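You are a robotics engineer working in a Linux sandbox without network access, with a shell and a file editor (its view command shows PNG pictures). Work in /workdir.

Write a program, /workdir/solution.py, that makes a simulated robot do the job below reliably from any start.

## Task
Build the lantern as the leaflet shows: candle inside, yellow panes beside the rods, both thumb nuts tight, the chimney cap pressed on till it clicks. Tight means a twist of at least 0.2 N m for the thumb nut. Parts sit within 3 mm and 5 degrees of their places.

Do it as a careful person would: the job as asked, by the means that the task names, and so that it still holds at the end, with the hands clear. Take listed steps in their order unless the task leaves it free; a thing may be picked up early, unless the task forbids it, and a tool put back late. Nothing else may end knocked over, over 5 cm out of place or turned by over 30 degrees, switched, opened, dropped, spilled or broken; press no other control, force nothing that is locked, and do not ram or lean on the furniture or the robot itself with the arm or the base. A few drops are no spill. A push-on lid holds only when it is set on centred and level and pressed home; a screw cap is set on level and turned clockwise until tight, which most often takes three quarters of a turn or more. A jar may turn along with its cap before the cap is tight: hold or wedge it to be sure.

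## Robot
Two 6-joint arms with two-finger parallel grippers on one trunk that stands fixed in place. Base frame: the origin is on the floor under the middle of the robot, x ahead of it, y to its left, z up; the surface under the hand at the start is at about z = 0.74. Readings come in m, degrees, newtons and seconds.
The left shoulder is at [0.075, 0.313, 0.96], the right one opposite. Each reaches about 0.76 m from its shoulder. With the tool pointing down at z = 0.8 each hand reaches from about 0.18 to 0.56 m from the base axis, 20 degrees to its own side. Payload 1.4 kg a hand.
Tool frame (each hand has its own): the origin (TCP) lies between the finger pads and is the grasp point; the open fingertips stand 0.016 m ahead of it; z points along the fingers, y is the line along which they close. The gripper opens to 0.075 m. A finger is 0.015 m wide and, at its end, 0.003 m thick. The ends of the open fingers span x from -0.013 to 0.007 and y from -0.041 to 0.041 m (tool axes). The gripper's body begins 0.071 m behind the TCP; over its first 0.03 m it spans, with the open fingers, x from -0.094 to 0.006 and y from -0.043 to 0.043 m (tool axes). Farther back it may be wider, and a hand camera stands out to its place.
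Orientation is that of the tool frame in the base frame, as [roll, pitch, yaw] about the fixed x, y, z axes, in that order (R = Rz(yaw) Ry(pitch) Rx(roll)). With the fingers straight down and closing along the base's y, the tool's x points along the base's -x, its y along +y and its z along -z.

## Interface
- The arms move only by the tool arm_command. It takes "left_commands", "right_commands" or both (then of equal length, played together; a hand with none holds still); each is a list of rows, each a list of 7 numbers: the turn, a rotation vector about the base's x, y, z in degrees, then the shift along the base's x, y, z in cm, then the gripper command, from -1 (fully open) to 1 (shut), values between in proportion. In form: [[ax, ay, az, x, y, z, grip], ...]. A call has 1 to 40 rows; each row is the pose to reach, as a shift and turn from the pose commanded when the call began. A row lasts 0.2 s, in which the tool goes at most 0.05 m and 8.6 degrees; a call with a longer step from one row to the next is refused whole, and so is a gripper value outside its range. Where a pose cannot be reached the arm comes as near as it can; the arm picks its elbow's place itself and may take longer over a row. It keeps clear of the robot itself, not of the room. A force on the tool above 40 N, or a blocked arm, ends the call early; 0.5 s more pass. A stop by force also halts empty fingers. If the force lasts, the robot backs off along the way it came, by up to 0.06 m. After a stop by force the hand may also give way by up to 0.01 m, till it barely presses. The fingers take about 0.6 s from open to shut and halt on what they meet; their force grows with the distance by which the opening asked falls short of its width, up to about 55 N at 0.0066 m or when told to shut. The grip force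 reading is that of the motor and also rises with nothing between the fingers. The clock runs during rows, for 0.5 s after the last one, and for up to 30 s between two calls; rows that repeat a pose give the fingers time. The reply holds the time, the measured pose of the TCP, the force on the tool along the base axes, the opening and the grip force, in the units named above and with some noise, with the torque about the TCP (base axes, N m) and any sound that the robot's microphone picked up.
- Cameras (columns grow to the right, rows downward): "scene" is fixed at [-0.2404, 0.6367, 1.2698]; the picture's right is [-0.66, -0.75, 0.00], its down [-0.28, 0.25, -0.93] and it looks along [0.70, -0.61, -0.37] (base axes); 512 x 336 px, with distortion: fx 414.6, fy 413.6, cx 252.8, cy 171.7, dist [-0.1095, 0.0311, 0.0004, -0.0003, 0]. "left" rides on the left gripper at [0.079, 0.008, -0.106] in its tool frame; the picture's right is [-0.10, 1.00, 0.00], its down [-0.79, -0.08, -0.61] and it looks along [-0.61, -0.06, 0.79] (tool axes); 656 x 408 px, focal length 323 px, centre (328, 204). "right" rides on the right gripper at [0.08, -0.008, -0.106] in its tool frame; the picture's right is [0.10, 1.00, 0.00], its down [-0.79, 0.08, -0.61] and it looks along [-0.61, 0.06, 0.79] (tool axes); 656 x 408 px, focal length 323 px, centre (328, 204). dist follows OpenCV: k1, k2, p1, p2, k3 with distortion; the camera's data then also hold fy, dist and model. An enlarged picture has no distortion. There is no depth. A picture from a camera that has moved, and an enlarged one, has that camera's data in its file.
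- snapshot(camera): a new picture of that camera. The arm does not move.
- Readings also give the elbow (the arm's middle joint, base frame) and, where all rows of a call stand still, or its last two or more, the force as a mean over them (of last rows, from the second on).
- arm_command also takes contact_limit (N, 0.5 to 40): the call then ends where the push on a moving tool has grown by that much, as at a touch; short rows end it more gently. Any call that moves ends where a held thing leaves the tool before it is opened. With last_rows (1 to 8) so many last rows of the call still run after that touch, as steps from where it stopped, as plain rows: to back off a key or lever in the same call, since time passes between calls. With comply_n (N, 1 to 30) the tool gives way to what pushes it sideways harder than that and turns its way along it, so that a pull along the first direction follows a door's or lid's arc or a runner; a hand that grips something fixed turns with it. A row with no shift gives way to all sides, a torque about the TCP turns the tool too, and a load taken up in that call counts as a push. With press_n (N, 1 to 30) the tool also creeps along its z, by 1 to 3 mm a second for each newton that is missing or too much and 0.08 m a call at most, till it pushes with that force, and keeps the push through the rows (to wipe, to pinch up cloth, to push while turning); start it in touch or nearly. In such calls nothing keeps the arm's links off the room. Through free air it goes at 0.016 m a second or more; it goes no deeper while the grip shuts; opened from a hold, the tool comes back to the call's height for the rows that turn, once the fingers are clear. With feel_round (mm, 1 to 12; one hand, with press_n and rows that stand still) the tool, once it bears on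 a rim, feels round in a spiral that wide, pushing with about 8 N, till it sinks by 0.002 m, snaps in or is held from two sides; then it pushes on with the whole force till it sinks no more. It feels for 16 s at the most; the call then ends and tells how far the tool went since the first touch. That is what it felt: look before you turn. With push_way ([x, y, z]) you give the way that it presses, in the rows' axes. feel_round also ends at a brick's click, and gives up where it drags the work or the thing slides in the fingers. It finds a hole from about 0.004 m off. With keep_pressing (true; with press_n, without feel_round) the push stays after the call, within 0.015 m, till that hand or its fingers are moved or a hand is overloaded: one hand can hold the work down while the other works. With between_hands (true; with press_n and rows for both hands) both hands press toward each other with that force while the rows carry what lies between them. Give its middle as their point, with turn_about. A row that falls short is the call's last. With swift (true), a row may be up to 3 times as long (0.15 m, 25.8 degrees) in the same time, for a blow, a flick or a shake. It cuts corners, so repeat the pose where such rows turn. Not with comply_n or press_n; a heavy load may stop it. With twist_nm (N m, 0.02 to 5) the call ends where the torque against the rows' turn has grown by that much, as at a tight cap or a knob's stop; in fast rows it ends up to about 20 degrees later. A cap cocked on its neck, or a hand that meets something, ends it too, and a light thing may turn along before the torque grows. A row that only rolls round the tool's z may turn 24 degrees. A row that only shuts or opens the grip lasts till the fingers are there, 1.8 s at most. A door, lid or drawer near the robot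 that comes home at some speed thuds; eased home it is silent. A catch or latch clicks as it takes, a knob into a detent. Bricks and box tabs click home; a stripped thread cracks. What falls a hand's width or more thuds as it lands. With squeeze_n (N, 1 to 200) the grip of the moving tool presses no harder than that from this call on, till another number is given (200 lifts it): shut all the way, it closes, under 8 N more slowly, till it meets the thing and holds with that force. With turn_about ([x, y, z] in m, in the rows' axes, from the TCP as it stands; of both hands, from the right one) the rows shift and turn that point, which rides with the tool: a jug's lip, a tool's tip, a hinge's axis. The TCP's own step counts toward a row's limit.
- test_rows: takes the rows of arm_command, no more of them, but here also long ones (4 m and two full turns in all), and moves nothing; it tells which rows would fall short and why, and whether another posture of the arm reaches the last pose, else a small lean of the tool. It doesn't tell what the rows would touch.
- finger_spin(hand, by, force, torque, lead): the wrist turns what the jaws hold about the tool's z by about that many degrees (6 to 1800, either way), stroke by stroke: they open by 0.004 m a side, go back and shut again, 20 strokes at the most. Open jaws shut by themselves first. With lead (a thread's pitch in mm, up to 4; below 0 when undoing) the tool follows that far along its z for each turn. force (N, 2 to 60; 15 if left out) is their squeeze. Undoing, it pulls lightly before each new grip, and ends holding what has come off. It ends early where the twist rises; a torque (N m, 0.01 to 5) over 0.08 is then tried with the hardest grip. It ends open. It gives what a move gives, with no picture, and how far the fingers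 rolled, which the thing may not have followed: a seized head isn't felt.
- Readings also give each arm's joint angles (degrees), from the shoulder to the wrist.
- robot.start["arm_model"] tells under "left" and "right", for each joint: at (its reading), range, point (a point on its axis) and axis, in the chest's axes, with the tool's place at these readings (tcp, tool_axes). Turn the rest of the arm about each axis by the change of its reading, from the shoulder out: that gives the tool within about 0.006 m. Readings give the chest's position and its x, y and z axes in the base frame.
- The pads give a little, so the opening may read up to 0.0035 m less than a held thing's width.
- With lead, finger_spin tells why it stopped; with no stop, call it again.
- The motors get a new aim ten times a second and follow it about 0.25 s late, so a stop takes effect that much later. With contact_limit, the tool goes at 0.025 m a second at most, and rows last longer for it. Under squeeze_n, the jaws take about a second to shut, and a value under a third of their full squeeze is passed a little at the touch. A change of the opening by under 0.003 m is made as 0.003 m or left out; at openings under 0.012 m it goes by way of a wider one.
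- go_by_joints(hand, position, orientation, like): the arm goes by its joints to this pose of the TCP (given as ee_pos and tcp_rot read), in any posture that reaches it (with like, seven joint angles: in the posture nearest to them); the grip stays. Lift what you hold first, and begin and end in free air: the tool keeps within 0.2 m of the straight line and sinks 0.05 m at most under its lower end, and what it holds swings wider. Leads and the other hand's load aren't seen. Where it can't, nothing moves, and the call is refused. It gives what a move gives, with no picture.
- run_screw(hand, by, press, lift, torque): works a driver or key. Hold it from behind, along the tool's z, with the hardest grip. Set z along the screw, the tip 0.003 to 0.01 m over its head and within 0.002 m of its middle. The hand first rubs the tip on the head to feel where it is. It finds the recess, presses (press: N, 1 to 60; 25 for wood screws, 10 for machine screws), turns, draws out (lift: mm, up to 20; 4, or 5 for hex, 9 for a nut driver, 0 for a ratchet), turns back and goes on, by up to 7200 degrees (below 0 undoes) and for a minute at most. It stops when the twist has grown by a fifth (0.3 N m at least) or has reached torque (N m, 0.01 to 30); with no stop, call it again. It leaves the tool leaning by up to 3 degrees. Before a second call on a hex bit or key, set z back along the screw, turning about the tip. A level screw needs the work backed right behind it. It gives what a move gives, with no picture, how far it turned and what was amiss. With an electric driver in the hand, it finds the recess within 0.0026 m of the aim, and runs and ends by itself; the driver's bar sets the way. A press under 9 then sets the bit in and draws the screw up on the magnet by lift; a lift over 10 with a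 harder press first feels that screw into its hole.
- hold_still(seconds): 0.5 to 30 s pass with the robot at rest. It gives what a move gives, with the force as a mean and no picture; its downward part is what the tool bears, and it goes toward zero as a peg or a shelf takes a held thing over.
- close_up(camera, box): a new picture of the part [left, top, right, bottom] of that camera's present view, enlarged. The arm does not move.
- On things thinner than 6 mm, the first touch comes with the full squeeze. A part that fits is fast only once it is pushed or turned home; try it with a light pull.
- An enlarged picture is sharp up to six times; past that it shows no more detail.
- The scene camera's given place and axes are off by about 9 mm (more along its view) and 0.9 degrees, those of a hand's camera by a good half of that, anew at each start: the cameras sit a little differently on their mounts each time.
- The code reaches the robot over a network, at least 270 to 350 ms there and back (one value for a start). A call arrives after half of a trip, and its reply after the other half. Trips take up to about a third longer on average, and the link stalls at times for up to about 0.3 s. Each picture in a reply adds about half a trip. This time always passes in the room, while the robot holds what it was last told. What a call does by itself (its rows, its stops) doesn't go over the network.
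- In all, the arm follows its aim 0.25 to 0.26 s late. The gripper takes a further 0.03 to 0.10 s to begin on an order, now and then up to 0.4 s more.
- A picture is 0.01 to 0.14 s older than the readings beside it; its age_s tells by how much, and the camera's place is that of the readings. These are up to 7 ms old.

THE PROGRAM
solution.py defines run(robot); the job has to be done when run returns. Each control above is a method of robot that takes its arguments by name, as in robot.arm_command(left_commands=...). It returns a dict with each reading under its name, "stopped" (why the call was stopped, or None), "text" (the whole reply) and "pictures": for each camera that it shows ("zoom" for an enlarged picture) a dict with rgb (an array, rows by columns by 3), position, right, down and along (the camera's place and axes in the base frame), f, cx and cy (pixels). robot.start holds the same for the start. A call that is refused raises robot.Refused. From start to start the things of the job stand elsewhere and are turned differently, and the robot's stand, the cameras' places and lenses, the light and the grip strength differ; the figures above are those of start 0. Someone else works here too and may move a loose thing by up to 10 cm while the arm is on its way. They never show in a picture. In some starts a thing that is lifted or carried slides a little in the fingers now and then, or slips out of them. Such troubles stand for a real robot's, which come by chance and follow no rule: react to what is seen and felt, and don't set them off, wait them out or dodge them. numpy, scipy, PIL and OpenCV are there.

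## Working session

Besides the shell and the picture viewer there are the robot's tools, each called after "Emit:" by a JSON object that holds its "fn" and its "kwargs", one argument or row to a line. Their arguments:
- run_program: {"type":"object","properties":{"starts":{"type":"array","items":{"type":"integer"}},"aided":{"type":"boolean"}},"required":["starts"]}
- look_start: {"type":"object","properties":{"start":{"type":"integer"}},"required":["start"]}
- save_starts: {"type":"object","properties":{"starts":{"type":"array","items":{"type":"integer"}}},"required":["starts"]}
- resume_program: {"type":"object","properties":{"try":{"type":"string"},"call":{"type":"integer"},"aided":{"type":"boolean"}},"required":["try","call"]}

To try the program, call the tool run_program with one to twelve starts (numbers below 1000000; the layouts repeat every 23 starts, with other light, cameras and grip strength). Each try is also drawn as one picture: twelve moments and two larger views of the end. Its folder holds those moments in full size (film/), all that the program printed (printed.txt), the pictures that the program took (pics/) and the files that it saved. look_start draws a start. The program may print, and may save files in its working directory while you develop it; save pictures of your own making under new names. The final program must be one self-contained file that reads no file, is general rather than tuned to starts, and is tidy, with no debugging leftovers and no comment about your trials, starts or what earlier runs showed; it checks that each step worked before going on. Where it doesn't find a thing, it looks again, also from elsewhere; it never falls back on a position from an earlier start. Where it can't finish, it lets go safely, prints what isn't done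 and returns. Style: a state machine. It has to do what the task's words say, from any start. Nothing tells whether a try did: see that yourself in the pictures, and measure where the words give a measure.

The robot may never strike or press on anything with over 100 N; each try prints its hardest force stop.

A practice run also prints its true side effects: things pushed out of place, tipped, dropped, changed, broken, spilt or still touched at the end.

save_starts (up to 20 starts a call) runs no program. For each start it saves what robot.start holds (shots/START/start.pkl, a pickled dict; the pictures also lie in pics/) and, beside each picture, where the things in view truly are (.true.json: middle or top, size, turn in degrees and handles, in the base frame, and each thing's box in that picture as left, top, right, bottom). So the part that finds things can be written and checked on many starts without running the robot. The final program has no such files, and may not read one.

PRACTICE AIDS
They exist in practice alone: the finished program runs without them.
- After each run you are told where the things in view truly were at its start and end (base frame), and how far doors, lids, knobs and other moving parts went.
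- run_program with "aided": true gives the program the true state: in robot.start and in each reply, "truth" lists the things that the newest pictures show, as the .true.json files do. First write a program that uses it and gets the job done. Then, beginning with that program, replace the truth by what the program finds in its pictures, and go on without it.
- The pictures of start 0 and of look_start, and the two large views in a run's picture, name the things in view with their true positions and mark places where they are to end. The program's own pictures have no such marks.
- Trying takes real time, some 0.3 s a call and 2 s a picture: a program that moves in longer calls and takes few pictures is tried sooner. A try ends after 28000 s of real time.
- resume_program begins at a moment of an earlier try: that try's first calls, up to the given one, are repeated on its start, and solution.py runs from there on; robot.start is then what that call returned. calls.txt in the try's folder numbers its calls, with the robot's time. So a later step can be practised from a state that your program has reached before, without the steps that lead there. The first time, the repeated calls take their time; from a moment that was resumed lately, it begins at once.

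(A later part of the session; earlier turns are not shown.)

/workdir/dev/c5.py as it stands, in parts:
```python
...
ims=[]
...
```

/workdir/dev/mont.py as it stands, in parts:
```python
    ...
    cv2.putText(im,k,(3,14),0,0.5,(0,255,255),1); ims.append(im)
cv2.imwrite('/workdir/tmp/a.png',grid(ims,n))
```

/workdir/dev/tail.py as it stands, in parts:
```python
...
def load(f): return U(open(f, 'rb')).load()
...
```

```bash
cd /workdir && cut -c1-210 runs/072_start360/trace.txt | tail -50
```

```text
309 t714/810/1 ===== find 
309 t714/810/1 ===== review 
311 t719 anchor share 0.95 n 1053 [[282.3 -18.4 740.3] yaw 74.7 lean 0.1] [-3.93  2.89  0.3  -0.01  0.11  0.5 ] 
314 t729 anchor share 0.93 n 939 [[285.  -16.8 740.4] yaw 75.2 lean 0.1] [ 0.82 -0.69  0.45  0.09 -0.08  0.4 ] 
314 t729/824/4 ===== find 
316 t733 large roof share 0.84 n 174 [[ 737.9 -357.2  743.9] yaw 84.5 lean 4.0]
316 t733/828/5 ===== choose 
316 t733/828/5 ===== regrip roof
318 t742 refresh roof share 0.93 n 444 [[ 737.6 -353.8  744.4] yaw 84.8 lean 4.4] [ 3.4   0.63  0.45  0.48 -0.1   0.28]
319 t747 at grasp [-3.36 -1.09 -1.87  0.18 -0.19  0.15]
321 t750 shut 0.0292 [-3.42 -0.35 -0.96 -0.   -0.28  0.09]
327 t766/859/7 ===== find 
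327 t766/859/7 ===== choose 
327 t766/860/7 ===== fetch roof
329 t773 refresh roof share 0.97 n 466 [[ 610.2 -320.5  750. ] yaw 84.6 lean 0.2] [-5.94 -4.03  0.04  0.19  0.08  0.13]
330 t778 at grasp [ 0.76  0.16  0.56 -0.05  0.02 -0.21]
332 t781 shut 0.0292 [-1.49 -0.   -1.49  0.02  0.02 -0.02]
333 t783/872/8 ===== insert 
336 t794 anchor share 0.98 n 554 [[284.8 -17.  740.4] yaw 74.9 lean 0.1] [ 0.33 -0.01  0.43  0.05 -0.1  -0.09] 
337 t794 anchor share 0.00 n 0 [[284.7 -17.2 740. ] yaw 75.0 lean 0.0] [0. 0. 0. 0. 0. 0.] 
337 t794 observe roof share 0.98 n 897 [[282.2 -18.2 895. ] yaw 74.9 lean 1.3] [-0.14 -0.52 -0.78  0.03 -0.01 -0.1 ]  
338 t800 poised [-1.4092 -1.2304 -3.2721]
339 t803 poised [-0.1767 -0.6543  0.2897]
340 t805 lowered [-0.5398 -0.6045  5.4847] [-0.09, 0.08, -0.07, 0.21, 0.17, 0.04]
341 t805 anchor share 0.96 n 498 [[285.3 -17.2 740.2] yaw 75.0 lean 0.2] [ 0.15 -0.61  0.24 -0.12  0.09 -0.01] 
342 t805 anchor share 0.92 n 26 [[286.  -18.  739.6] yaw 74.9 lean 0.1] [-0.49 -1.41 -0.37  0.05  0.03 -0.09] 
342 t805 observe roof share 0.97 n 946 [[284.3 -17.6 875.8] yaw 75.0 lean 0.3] [ 0.22 -0.12  0.03  0.07 -0.16  0.03]  
343 t808 pushed [-0.0291  0.0792 -0.9054] [-0.14, -0.21, -0.68, 0.82, 0.25, 0.14]
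343 t808/906/12 ===== leave 
347 t812 anchor share 0.95 n 483 [[285.5 -17.  740.1] yaw 75.0 lean 0.1] [ 0.26 -0.69  0.14 -0.12  0.06  0.02] 
348 t812 anchor share 0.91 n 32 [[285.5 -17.7 739.4] yaw 74.9 lean 0.0] [-0.44 -0.92 -0.58  0.04  0.02 -0.08] 
348 t812 observe roof share 0.96 n 1197 [[284.4 -17.1 870.1] yaw 75.0 lean 0.3] [-0.03  0.32 -0.24  0.22 -0.13  0.05]  
348 t812/914/13 ===== choose 
348 t812/914/13 ===== fetch nut
348 t812 END
```

```bash
cd /workdir && sed -n 95,260p runs/070_start359/calls.txt | awk '{printf "%s:%.0f%s ", $1,$2,substr($4,1,1)} END{print ""}'; ls runs/070_start359/film | tr '\n' ' '
```

```text
95:216a 96:221a 97:222a 98:224a 99:226a 100:228a 101:229a 102:230a 103:234a 104:237a 105:237c 106:244a 107:245c 108:249a 109:251a 110:252a 111:254a 112:257a 113:261a 114:261c 115:262c 116:266a 117:268a 118:268c 119:268c 120:270a 121:272a 122:274a 123:274c 124:275c 125:281a 126:282c 127:286a 128:287a 129:288a 130:291a 131:296a 132:299a 133:300c 134:300c 135:305a 136:308a 137:311a 138:313a 139:314c 140:314c 141:316a 142:318a 143:319a 144:321a 145:322c 146:322c 147:328a 148:329c 149:333a 150:334a 151:335a 152:338a 153:340a 154:344a 155:344c 156:345c 157:349a 158:352a 159:355a 160:357a 161:358c 162:358c 163:360a 164:362a 165:363a 166:365a 167:366c 168:366c 169:372a 170:372c 171:376a 172:378a 173:379a 174:382a 175:385a 176:392a 177:398a 178:403a 179:403c 180:404c 181:408a 182:411a 183:413a 184:414c 185:414c 186:417a 187:420a 188:422a 189:422c 190:423c 191:425a 192:426a 193:427a 194:429a 195:430c 196:430c 197:439a 198:440c 199:444a 200:445a 201:447a 202:449a 203:451a 204:453a 205:454a 206:456a 207:457a 208:459a 209:460c 210:465a 211:465c 212:469a 213:471a 214:472a 215:475a 216:478a 217:487a 218:487c 219:488c 220:492a 221:496a 222:498a 223:498c 224:499c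 225:501a 226:502a 227:504a 228:506a 229:506c 230:507c 231:515a 232:515c 233:519a 234:521a 235:522a 236:525a 237:528a 238:532a 239:532c 240:533c 241:538a 242:541a 243:543a 244:543c 245:544c 246:548a 247:549c 248:549c 249:551a 250:552a 251:555a 252:555c 253:556c 254:562a 255:562c 256:566a 257:568a 258:569a 259:572a 260:574a 
00_0s.png 01_54s.png 02_96s.png 03_166s.png 04_272s.png 05_420s.png 06_585s.png 07_815s.png 08_1012s.png 09_1251s.png 10_1462s.png 11_1757s.png 
```

View /workdir/runs/070_start359/film.png

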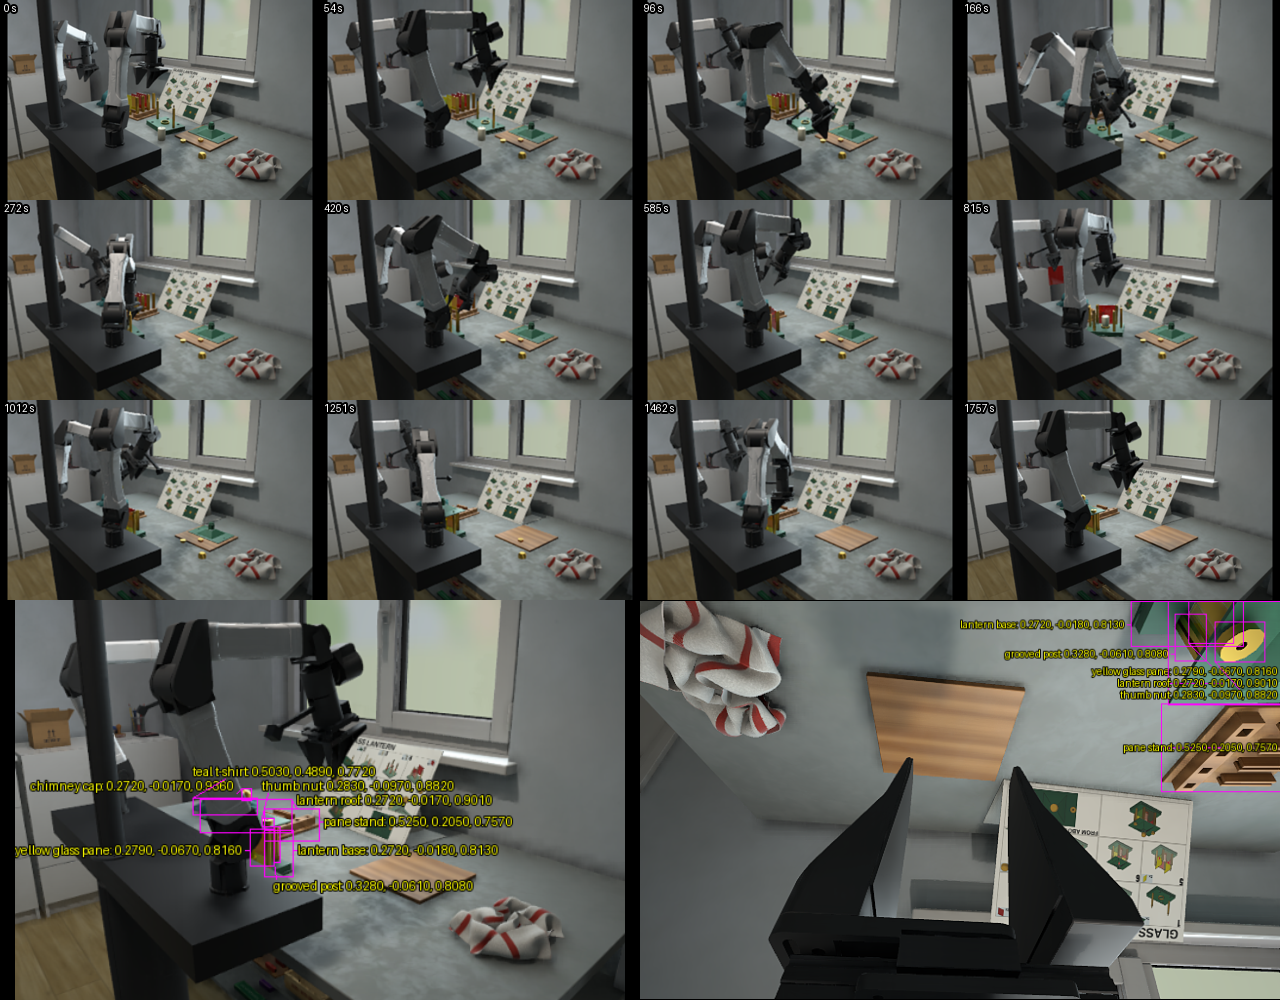

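```bash
cd /workdir && sed -n 260,420p runs/070_start359/calls.txt | awk '{printf "%s:%.0f%s ", $1,$2,substr($4,1,1)} END{print ""}'; grep -al "out of reach" runs/0[3-9]*/trace.txt runs/0[6-9]*/printed.txt | tr '\n' ' '
```

```text
260:574a 261:579a 262:580c 263:580c 264:585a 265:587a 266:587c 267:590c 268:592a 269:595a 270:597a 271:598c 272:600c 273:602a 274:605a 275:607a 276:612a 277:617a 278:622a 279:624a 280:624c 281:624c 282:626a 283:630a 284:632a 285:636a 286:641a 287:646a 288:648a 289:648c 290:651c 291:653a 292:656a 293:659a 294:662a 295:664a 296:669a 297:671a 298:671c 299:674c 300:678a 301:679c 302:681c 303:691a 304:694a 305:698a 306:701a 307:703a 308:703c 309:706c 310:710a 311:714a 312:718a 313:718c 314:719c 315:723a 316:725a 317:729a 318:731a 319:734a 320:738a 321:740a 322:750a 323:755a 324:758a 325:759a 326:761a 327:763a 328:771a 329:774a 330:775c 331:779a 332:781a 333:782a 334:785a 335:789a 336:794a 337:795c 338:797c 339:803a 340:806a 341:806c 342:811a 343:811s 344:815a 345:816s 346:820a 347:821c 348:828a 349:833a 350:834c 351:836c 352:840a 353:844a 354:847a 355:849a 356:849c 357:852c 358:857a 359:858a 360:860a 361:862a 362:862c 363:865c 364:875a 365:875c 366:882a 367:882c 368:887a 369:888a 370:890a 371:894a 372:896a 373:897a 374:900a 375:901a 376:903a 377:905a 378:907a 379:909a 380:911a 381:913a 382:915a 383:918a 384:920a 385:921a 386:923a 387:925a 388:928a 389:931a 390:932c 391:937a 392:938c 393:942a 394:943a 395:945a 396:947a 397:950a 398:956a 399:956c 400:957c 401:961a 402:965a 403:967a 404:967c 405:968c 406:972a 407:974a 408:975a 409:977a 410:978c 411:978c 412:987a 413:987c 414:991a 415:993a 416:994a 417:997a 418:999a 419:1005a 420:1006c 
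runs/037_start182/trace.txt runs/038_start188/trace.txt runs/043_start202/trace.txt runs/060_start324/trace.txt runs/060_start324/printed.txt runs/070_start359/printed.txt 
```

```bash
cd /workdir && for r in 060_start324 043_start202; do echo == $r; grep -a -B4 -A2 "out of reach" runs/$r/trace.txt | cut -c1-190 | head -24; grep -a "out of reach" runs/$r/replies.txt | cut -c1-900 | head -3; done
```

```text
== 060_start324
611 t1350 observe cap share 0.98 n 77 [[281.5 -16.3 950.8] yaw 138.5 lean 3.8] [ 0.03 -0.14  0.44 -1.62 -2.89 -0.  ]  
612 t1354 poised [-0.8292 -0.6059 -1.0155]
613 t1358 poised [ 0.0627 -0.812  -1.3794]
614 t1361 poised [-0.135   0.9484  2.4947]
615 t1362 TROUBLE insert right hand out of reach, approached as far as the arm can
615 t1362/2132/82 ===== recover 
622 t1381/2162/82 ===== find 
#615 arm_command {'right_commands': 6} t: 1362.3 | left_ee_pos: [0.2535, 0.1502, 1.0773] | left_tcp_rot: [-124.1, 11.9, 171.0] | left_force: [-0.9, -0.9, -0.2] | left_moment: [-0.02, -0.01, 0.01] | left_opening: 0.0438 | left_gripper_force: 0.0 | left_joint angles: [4.2, -8.2, 0.0, 105.1, 78.3, 33.4, -8.5] | right_ee_pos: [0.2638, -0.0017, 0.953] | right_tcp_rot: [-176.8, 0.3, -74.5] | right_force: [0.1, 0.6, 0.8] | right_moment: [0.02, 0.05, 0.02] | right_opening: 0.0326 | right_gripper_force: 30.4 | right_joint angles: [61.5, 24.3, 0.0, 81.2, 72.1, 92.0, -44.1] | right hand out of reach, approached as far as the arm can: row 4 (row 4: the arm would meet the other arm; short by 0.005 m and 0.0 degrees)
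== 043_start202
276 t600 anchor share 0.95 n 747 [[283.1 -15.  740.7] yaw 80.7 lean 0.0] [-0.67 -0.31  0.74  0.01  0.   -0.05] 
276 t600 observe post share 0.85 n 530 [[241.8  42.3 746.3] yaw 170.8 lean 0.2] [-0.23  0.74  0.32  0.2   0.04  0.1 ] vs truth [-0.2 -1.1  0.3] tilt 180 
276 t600/784/49 ===== choose 
276 t600/784/49 ===== draw_rack 
277 t608 TROUBLE draw_rack left hand out of reach, approached as far as the arm can
277 t608/792/50 ===== recover 
277 t608/792/50 ===== find 
277 t608/792/50 ===== choose 
277 t608/792/50 ===== draw_rack 
278 t610 TROUBLE draw_rack left hand out of reach, approached as far as the arm can
278 t610/793/50 ===== recover 
278 t610/793/50 ===== find 
278 t610/793/50 ===== choose 
278 t610/793/50 ===== draw_rack 
279 t611 TROUBLE draw_rack left hand out of reach, approached as far as the arm can
279 t611/795/50 ===== recover 
279 t611/795/50 ===== find 
279 t611/795/50 ===== choose 
279 t611/795/50 ===== draw_rack 
280 t612 TROUBLE draw_rack left hand out of reach, approached as far as the arm can
280 t612/796/51 ===== recover 
280 t612/796/51 ===== find 
280 t612/796/51 ===== choose 
280 t612/796/51 ===== draw_rack 
#277 arm_command {'left_commands': 33} t: 608.5 | left_ee_pos: [0.4911, 0.1605, 0.8327] | left_tcp_rot: [-177.4, -0.6, -168.8] | left_force: [11.4, -2.7, 0.4] | left_moment: [-0.03, 0.08, -0.02] | left_opening: 0.0541 | left_gripper_force: 0.0 | left_joint angles: [14.5, 56.3, 0.0, 55.2, 67.9, 87.4, 25.8] | left hand out of reach, approached as far as the arm can: row 23 (row 23: the arm would meet the other arm; short by 0.014 m and 0.0 degrees) | right_ee_pos: [0.2427, 0.0371, 0.9086] | right_tcp_rot: [-178.5, -0.4, -98.8] | right_force: [0.2, -0.1, -1.5] | right_moment: [0.01, -0.04, 0.0] | right_opening: 0.0262 | right_gripper_force: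 0.0 | right_joint angles: [64.2, 35.7, 0.0, 73.9, 70.3, 91.6, -17.1]
#278 arm_command {'left_commands': 11} t: 609.9 | left_ee_pos: [0.49, 0.1611, 0.8316] | left_tcp_rot: [-177.8, -0.7, -168.9] | left_force: [-2.5, 1.5, -0.1] | left_moment: [-0.04, 0.06, -0.03] | left_opening: 0.0541 | left_gripper_force: 0.1 | left_joint angles: [14.6, 56.4, 0.0, 55.4, 68.0, 87.7, 25.8] | left hand out of reach, approached as far as the arm can: row 1 (row 1: the arm would meet the other arm; short by 0.015 m and 1.0 degrees) | right_ee_pos: [0.2428, 0.0371, 0.9086] | right_tcp_rot: [-178.5, -0.4, -98.8] | right_force: [1.0, -0.1, -1.1] | right_moment: [0.03, -0.02, -0.01] | right_opening: 0.0262 | right_gripper_force: 0.0 | right_joint angles: [64.1, 35.7, 0.0, 73.9, 70.3, 91.6, -17.1]
#279 arm_command {'left_commands': 11} t: 611.2 | left_ee_pos: [0.4899, 0.1611, 0.8315] | left_tcp_rot: [-177.8, -0.7, -168.9] | left_force: [-1.9, 1.4, 0.7] | left_moment: [-0.02, 0.0, -0.02] | left_opening: 0.0541 | left_gripper_force: 0.1 | left_joint angles: [14.6, 56.4, 0.0, 55.4, 68.0, 87.7, 25.8] | left hand out of reach, approached as far as the arm can: row 1 (row 1: the arm would meet the other arm; short by 0.014 m and 1.0 degrees) | right_ee_pos: [0.2428, 0.0372, 0.9087] | right_tcp_rot: [-178.5, -0.4, -98.8] | right_force: [-0.4, -0.5, -0.6] | right_moment: [0.03, 0.03, -0.01] | right_opening: 0.0262 | right_gripper_force: 0.1 | right_joint angles: [64.1, 35.7, 0.0, 73.9, 70.3, 91.6, -17.1]
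```

```bash
cd /workdir && python3 - <<'E'
import cv2,glob,numpy as np,json
fs=sorted(glob.glob('runs/070_start359/pics/*.png'))
print(len(fs),[f.split('/')[-1][:-4] for f in fs if 255<int(f.split('/')[-1][:3])<420])
print(json.load(open(fs[100][:-4]+'.json')))
E
```

```text
174 ['258_zoom', '259_zoom', '264_zoom', '265_zoom', '270_zoom', '271_zoom', '273_zoom', '281_zoom', '282_zoom', '286_zoom', '287_zoom', '289_zoom', '290_zoom', '295_zoom', '296_zoom', '298_zoom', '305_zoom', '306_zoom', '310_zoom', '311_zoom', '315_zoom', '316_zoom', '325_zoom', '326_zoom', '334_zoom', '335_zoom', '344_zoom', '345_zoom', '347_zoom', '348_zoom', '355_zoom', '356_zoom', '360_zoom', '361_zoom', '379_zoom', '386_zoom', '387_zoom', '390_zoom', '392_right', '395_right', '397_zoom', '400_zoom', '401_zoom', '406_zoom', '407_zoom', '413_zoom', '414_zoom', '416_zoom', '418_zoom']
{'position': [0.1718, -0.3692, 1.0435], 'right': [-0.6701, 0.6352, 0.3842], 'down': [0.4927, -0.0064, 0.8701], 'along': [0.5552, 0.7724, -0.3086], 'f': 724.9, 'cx': 266.4, 'cy': 457.8, 'age_s': 0.101}
```

```bash
cd /workdir && cat > dev/fp.py <<'E'
"""fp.py RUN ncols width N N N ... : pictures of a final-build try, upright -> tmp/a.png"""
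import cv2,glob,numpy as np,sys
run,n,w=sys.argv[1],int(sys.argv[2]),int(sys.argv[3]); ims=[]
for k in sys.argv[4:]:
    im=cv2.imread(glob.glob(f'/workdir/runs/{run}/pics/{int(k):03d}_*.png')[0])[::-1,::-1]
    im=cv2.resize(im,(w,w*408//656),interpolation=cv2.INTER_AREA); cv2.putText(im,k,(3,14),0,0.5,(0,255,255),1); ims.append(im)
while len(ims)%n: ims.append(0*ims[0])
cv2.imwrite('/workdir/tmp/a.png',np.vstack([np.hstack(ims[i:i+n]) for i in range(0,len(ims),n)]))
E
python3 dev/fp.py 070_start359 4 400 305 306 310 311 315 316 325 326 344 345 360 361 386 387 400 401
```

```text
(no output)
```

View /workdir/tmp/a.png

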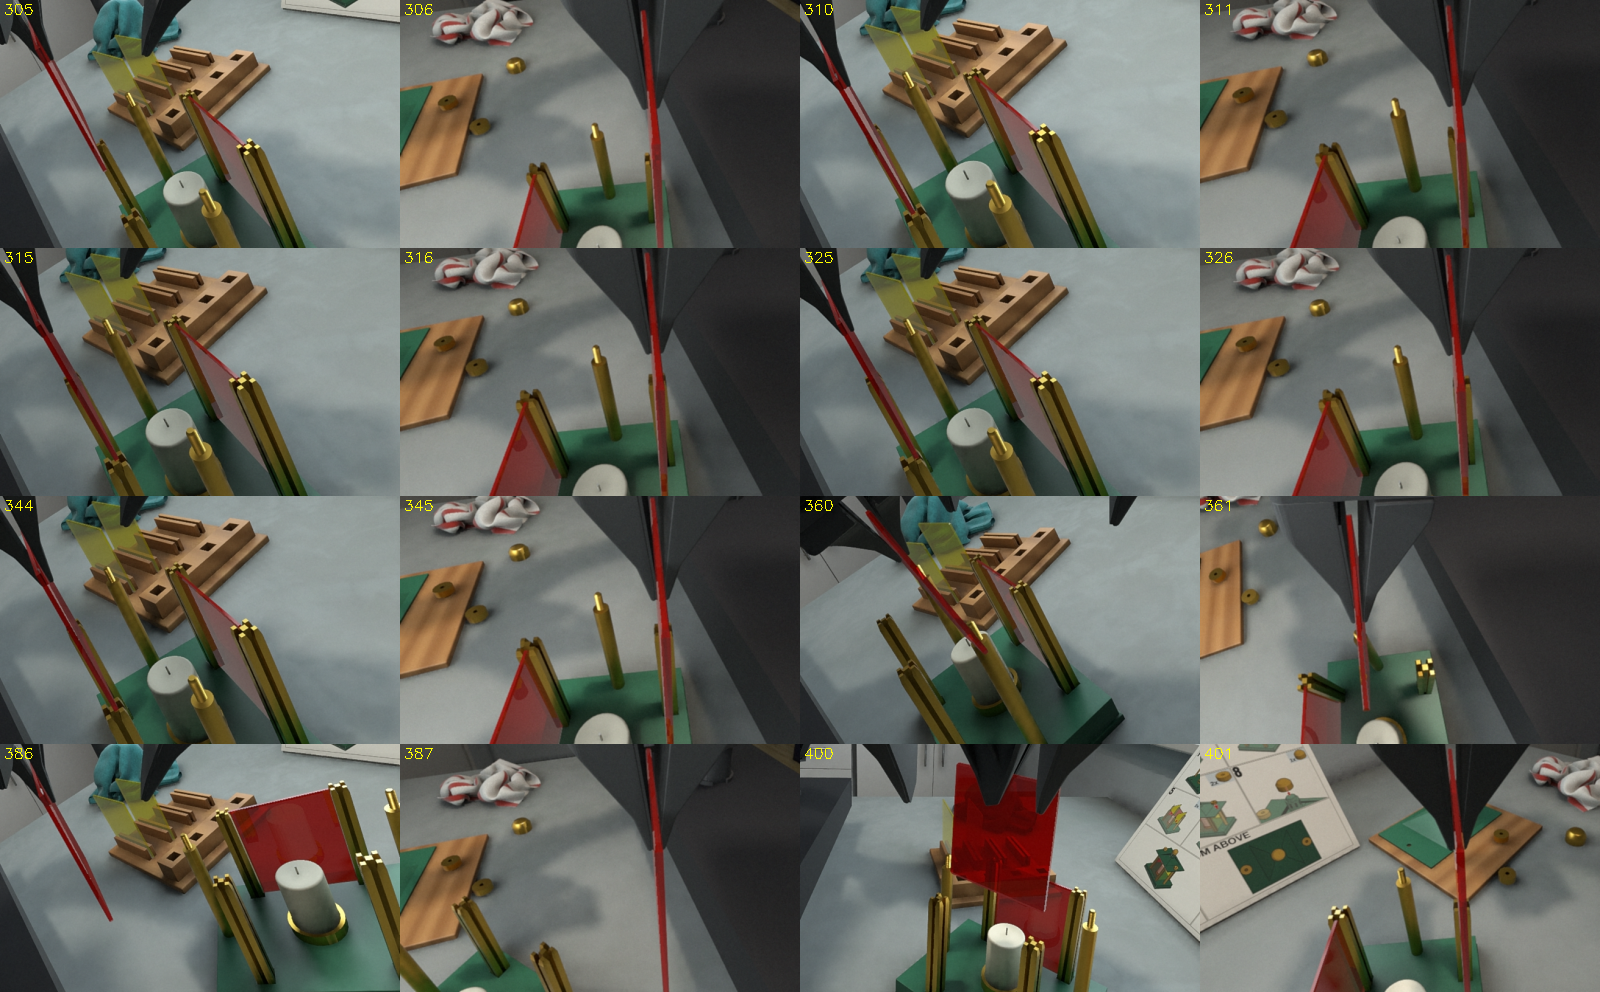

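```bash
cd /workdir; ls; wc -l src/*; diff -r src old/src_070 | head -150
```

```text
dev
old
pics
r
runs
s
shots
solution.py
src
start0
t
tmp
    21 src/00_head.py
   127 src/10_geometry.py
    75 src/20_kinematics.py
   150 src/30_shapes.py
   110 src/35_parts.py
   367 src/40_vision.py
   139 src/50_calibration.py
   159 src/55_arm.py
   230 src/60_workplace.py
   356 src/65_finding.py
   260 src/70_handling.py
   414 src/75_fitting.py
   266 src/80_job.py
  2674 total
diff -r src/60_workplace.py old/src_070/60_workplace.py
108d107
<         farthest = max(0.72, *(T[0, 3] + 10 * MM for T in ends))
114c113
<             return T[2, 3] > lowest and T[0, 3] < farthest and clearance(q, T) > needed - 0.1 * MM
---
>             return T[2, 3] > lowest and T[0, 3] < 0.72 and clearance(q, T) > needed - 0.1 * MM
diff -r src/75_fitting.py old/src_070/75_fitting.py
4d3
< FLATTEST = 56  # the tilt at which the camera just clears the table while the fingers take the roof
29,30d27
<     if thing.shape is ROOF:
<         found = [(yaw_of(thing.pose) - 90 + way, 0) for way in (0, 30, -30)]
43,51c40,42
<         """Free places for a part, in one after the other of these attitudes: on the table near
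<         the robot or, for the roof, on the board."""
<         spots = [vec(x, y, TABLE) for x, y in SPARE_SPOTS[::-1 if thing.shape is POST else 1]]
<         others, room = self.obstacles(thing), 39 * MM
<         if thing.shape is ROOF:
<             board = self.named("board")[0]
<             spots = [origin(board.pose) + vec(x, y, 10) * MM for x in (50, 80) for y in (0, -50, 50)] + spots
<             others, room = self.obstacles(thing, board), 25 * MM
<         for R, (x, y, z) in itertools.product(turns, spots):
---
>         """Free places on the table for a part, in one after the other of these attitudes."""
>         others, spots = self.obstacles(thing), SPARE_SPOTS[::-1] if thing.shape is POST else SPARE_SPOTS
>         for R, (x, y) in itertools.product(turns, spots):
53,54c44,45
<             T = pose((x, y, z - (thing.shape.corners @ R.T)[:, 2].min()), R)
<             if min(gap_between(thing.shape, T, o.shape, o.pose, 0.04) for o in others) > room:
---
>             T = pose((x, y, TABLE - (thing.shape.corners @ R.T)[:, 2].min()), R)
>             if min(gap_between(thing.shape, T, o.shape, o.pose, 0.04) for o in others) > 0.039:
62d52
<         tilts = (*TILTS, FLATTEST) if thing.shape is ROOF else TILTS
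64c54
<         plan = thing.shape is not PANE and self.plan(thing, places, self.arms, tilts, lowers=lowers)
---
>         plan = thing.shape is not PANE and self.plan(thing, places, self.arms, lowers=lowers)
174,175c164
<         ground = apply(T, thing.shape.corners)[:, 2].min() if thing.shape is ROOF else TABLE
<         thing.put(T if lean_of(T) > 45 else flat_pose(*T[:2, 3], ground, yaw_of(T)))
---
>         thing.put(T if lean_of(T) > 45 else flat_pose(*T[:2, 3], TABLE, yaw_of(T)))
```

```bash
cd /workdir; cat runs/070_start359/printed.txt
```

```text
insert: left hand out of reach, approached as far as the arm can
insert: left hand out of reach, approached as far as the arm can
insert: left hand out of reach, approached as far as the arm can
insert: left hand out of reach, approached as far as the arm can
insert: left hand out of reach, approached as far as the arm can
insert: left hand out of reach, approached as far as the arm can
insert: the base is not where it was
```

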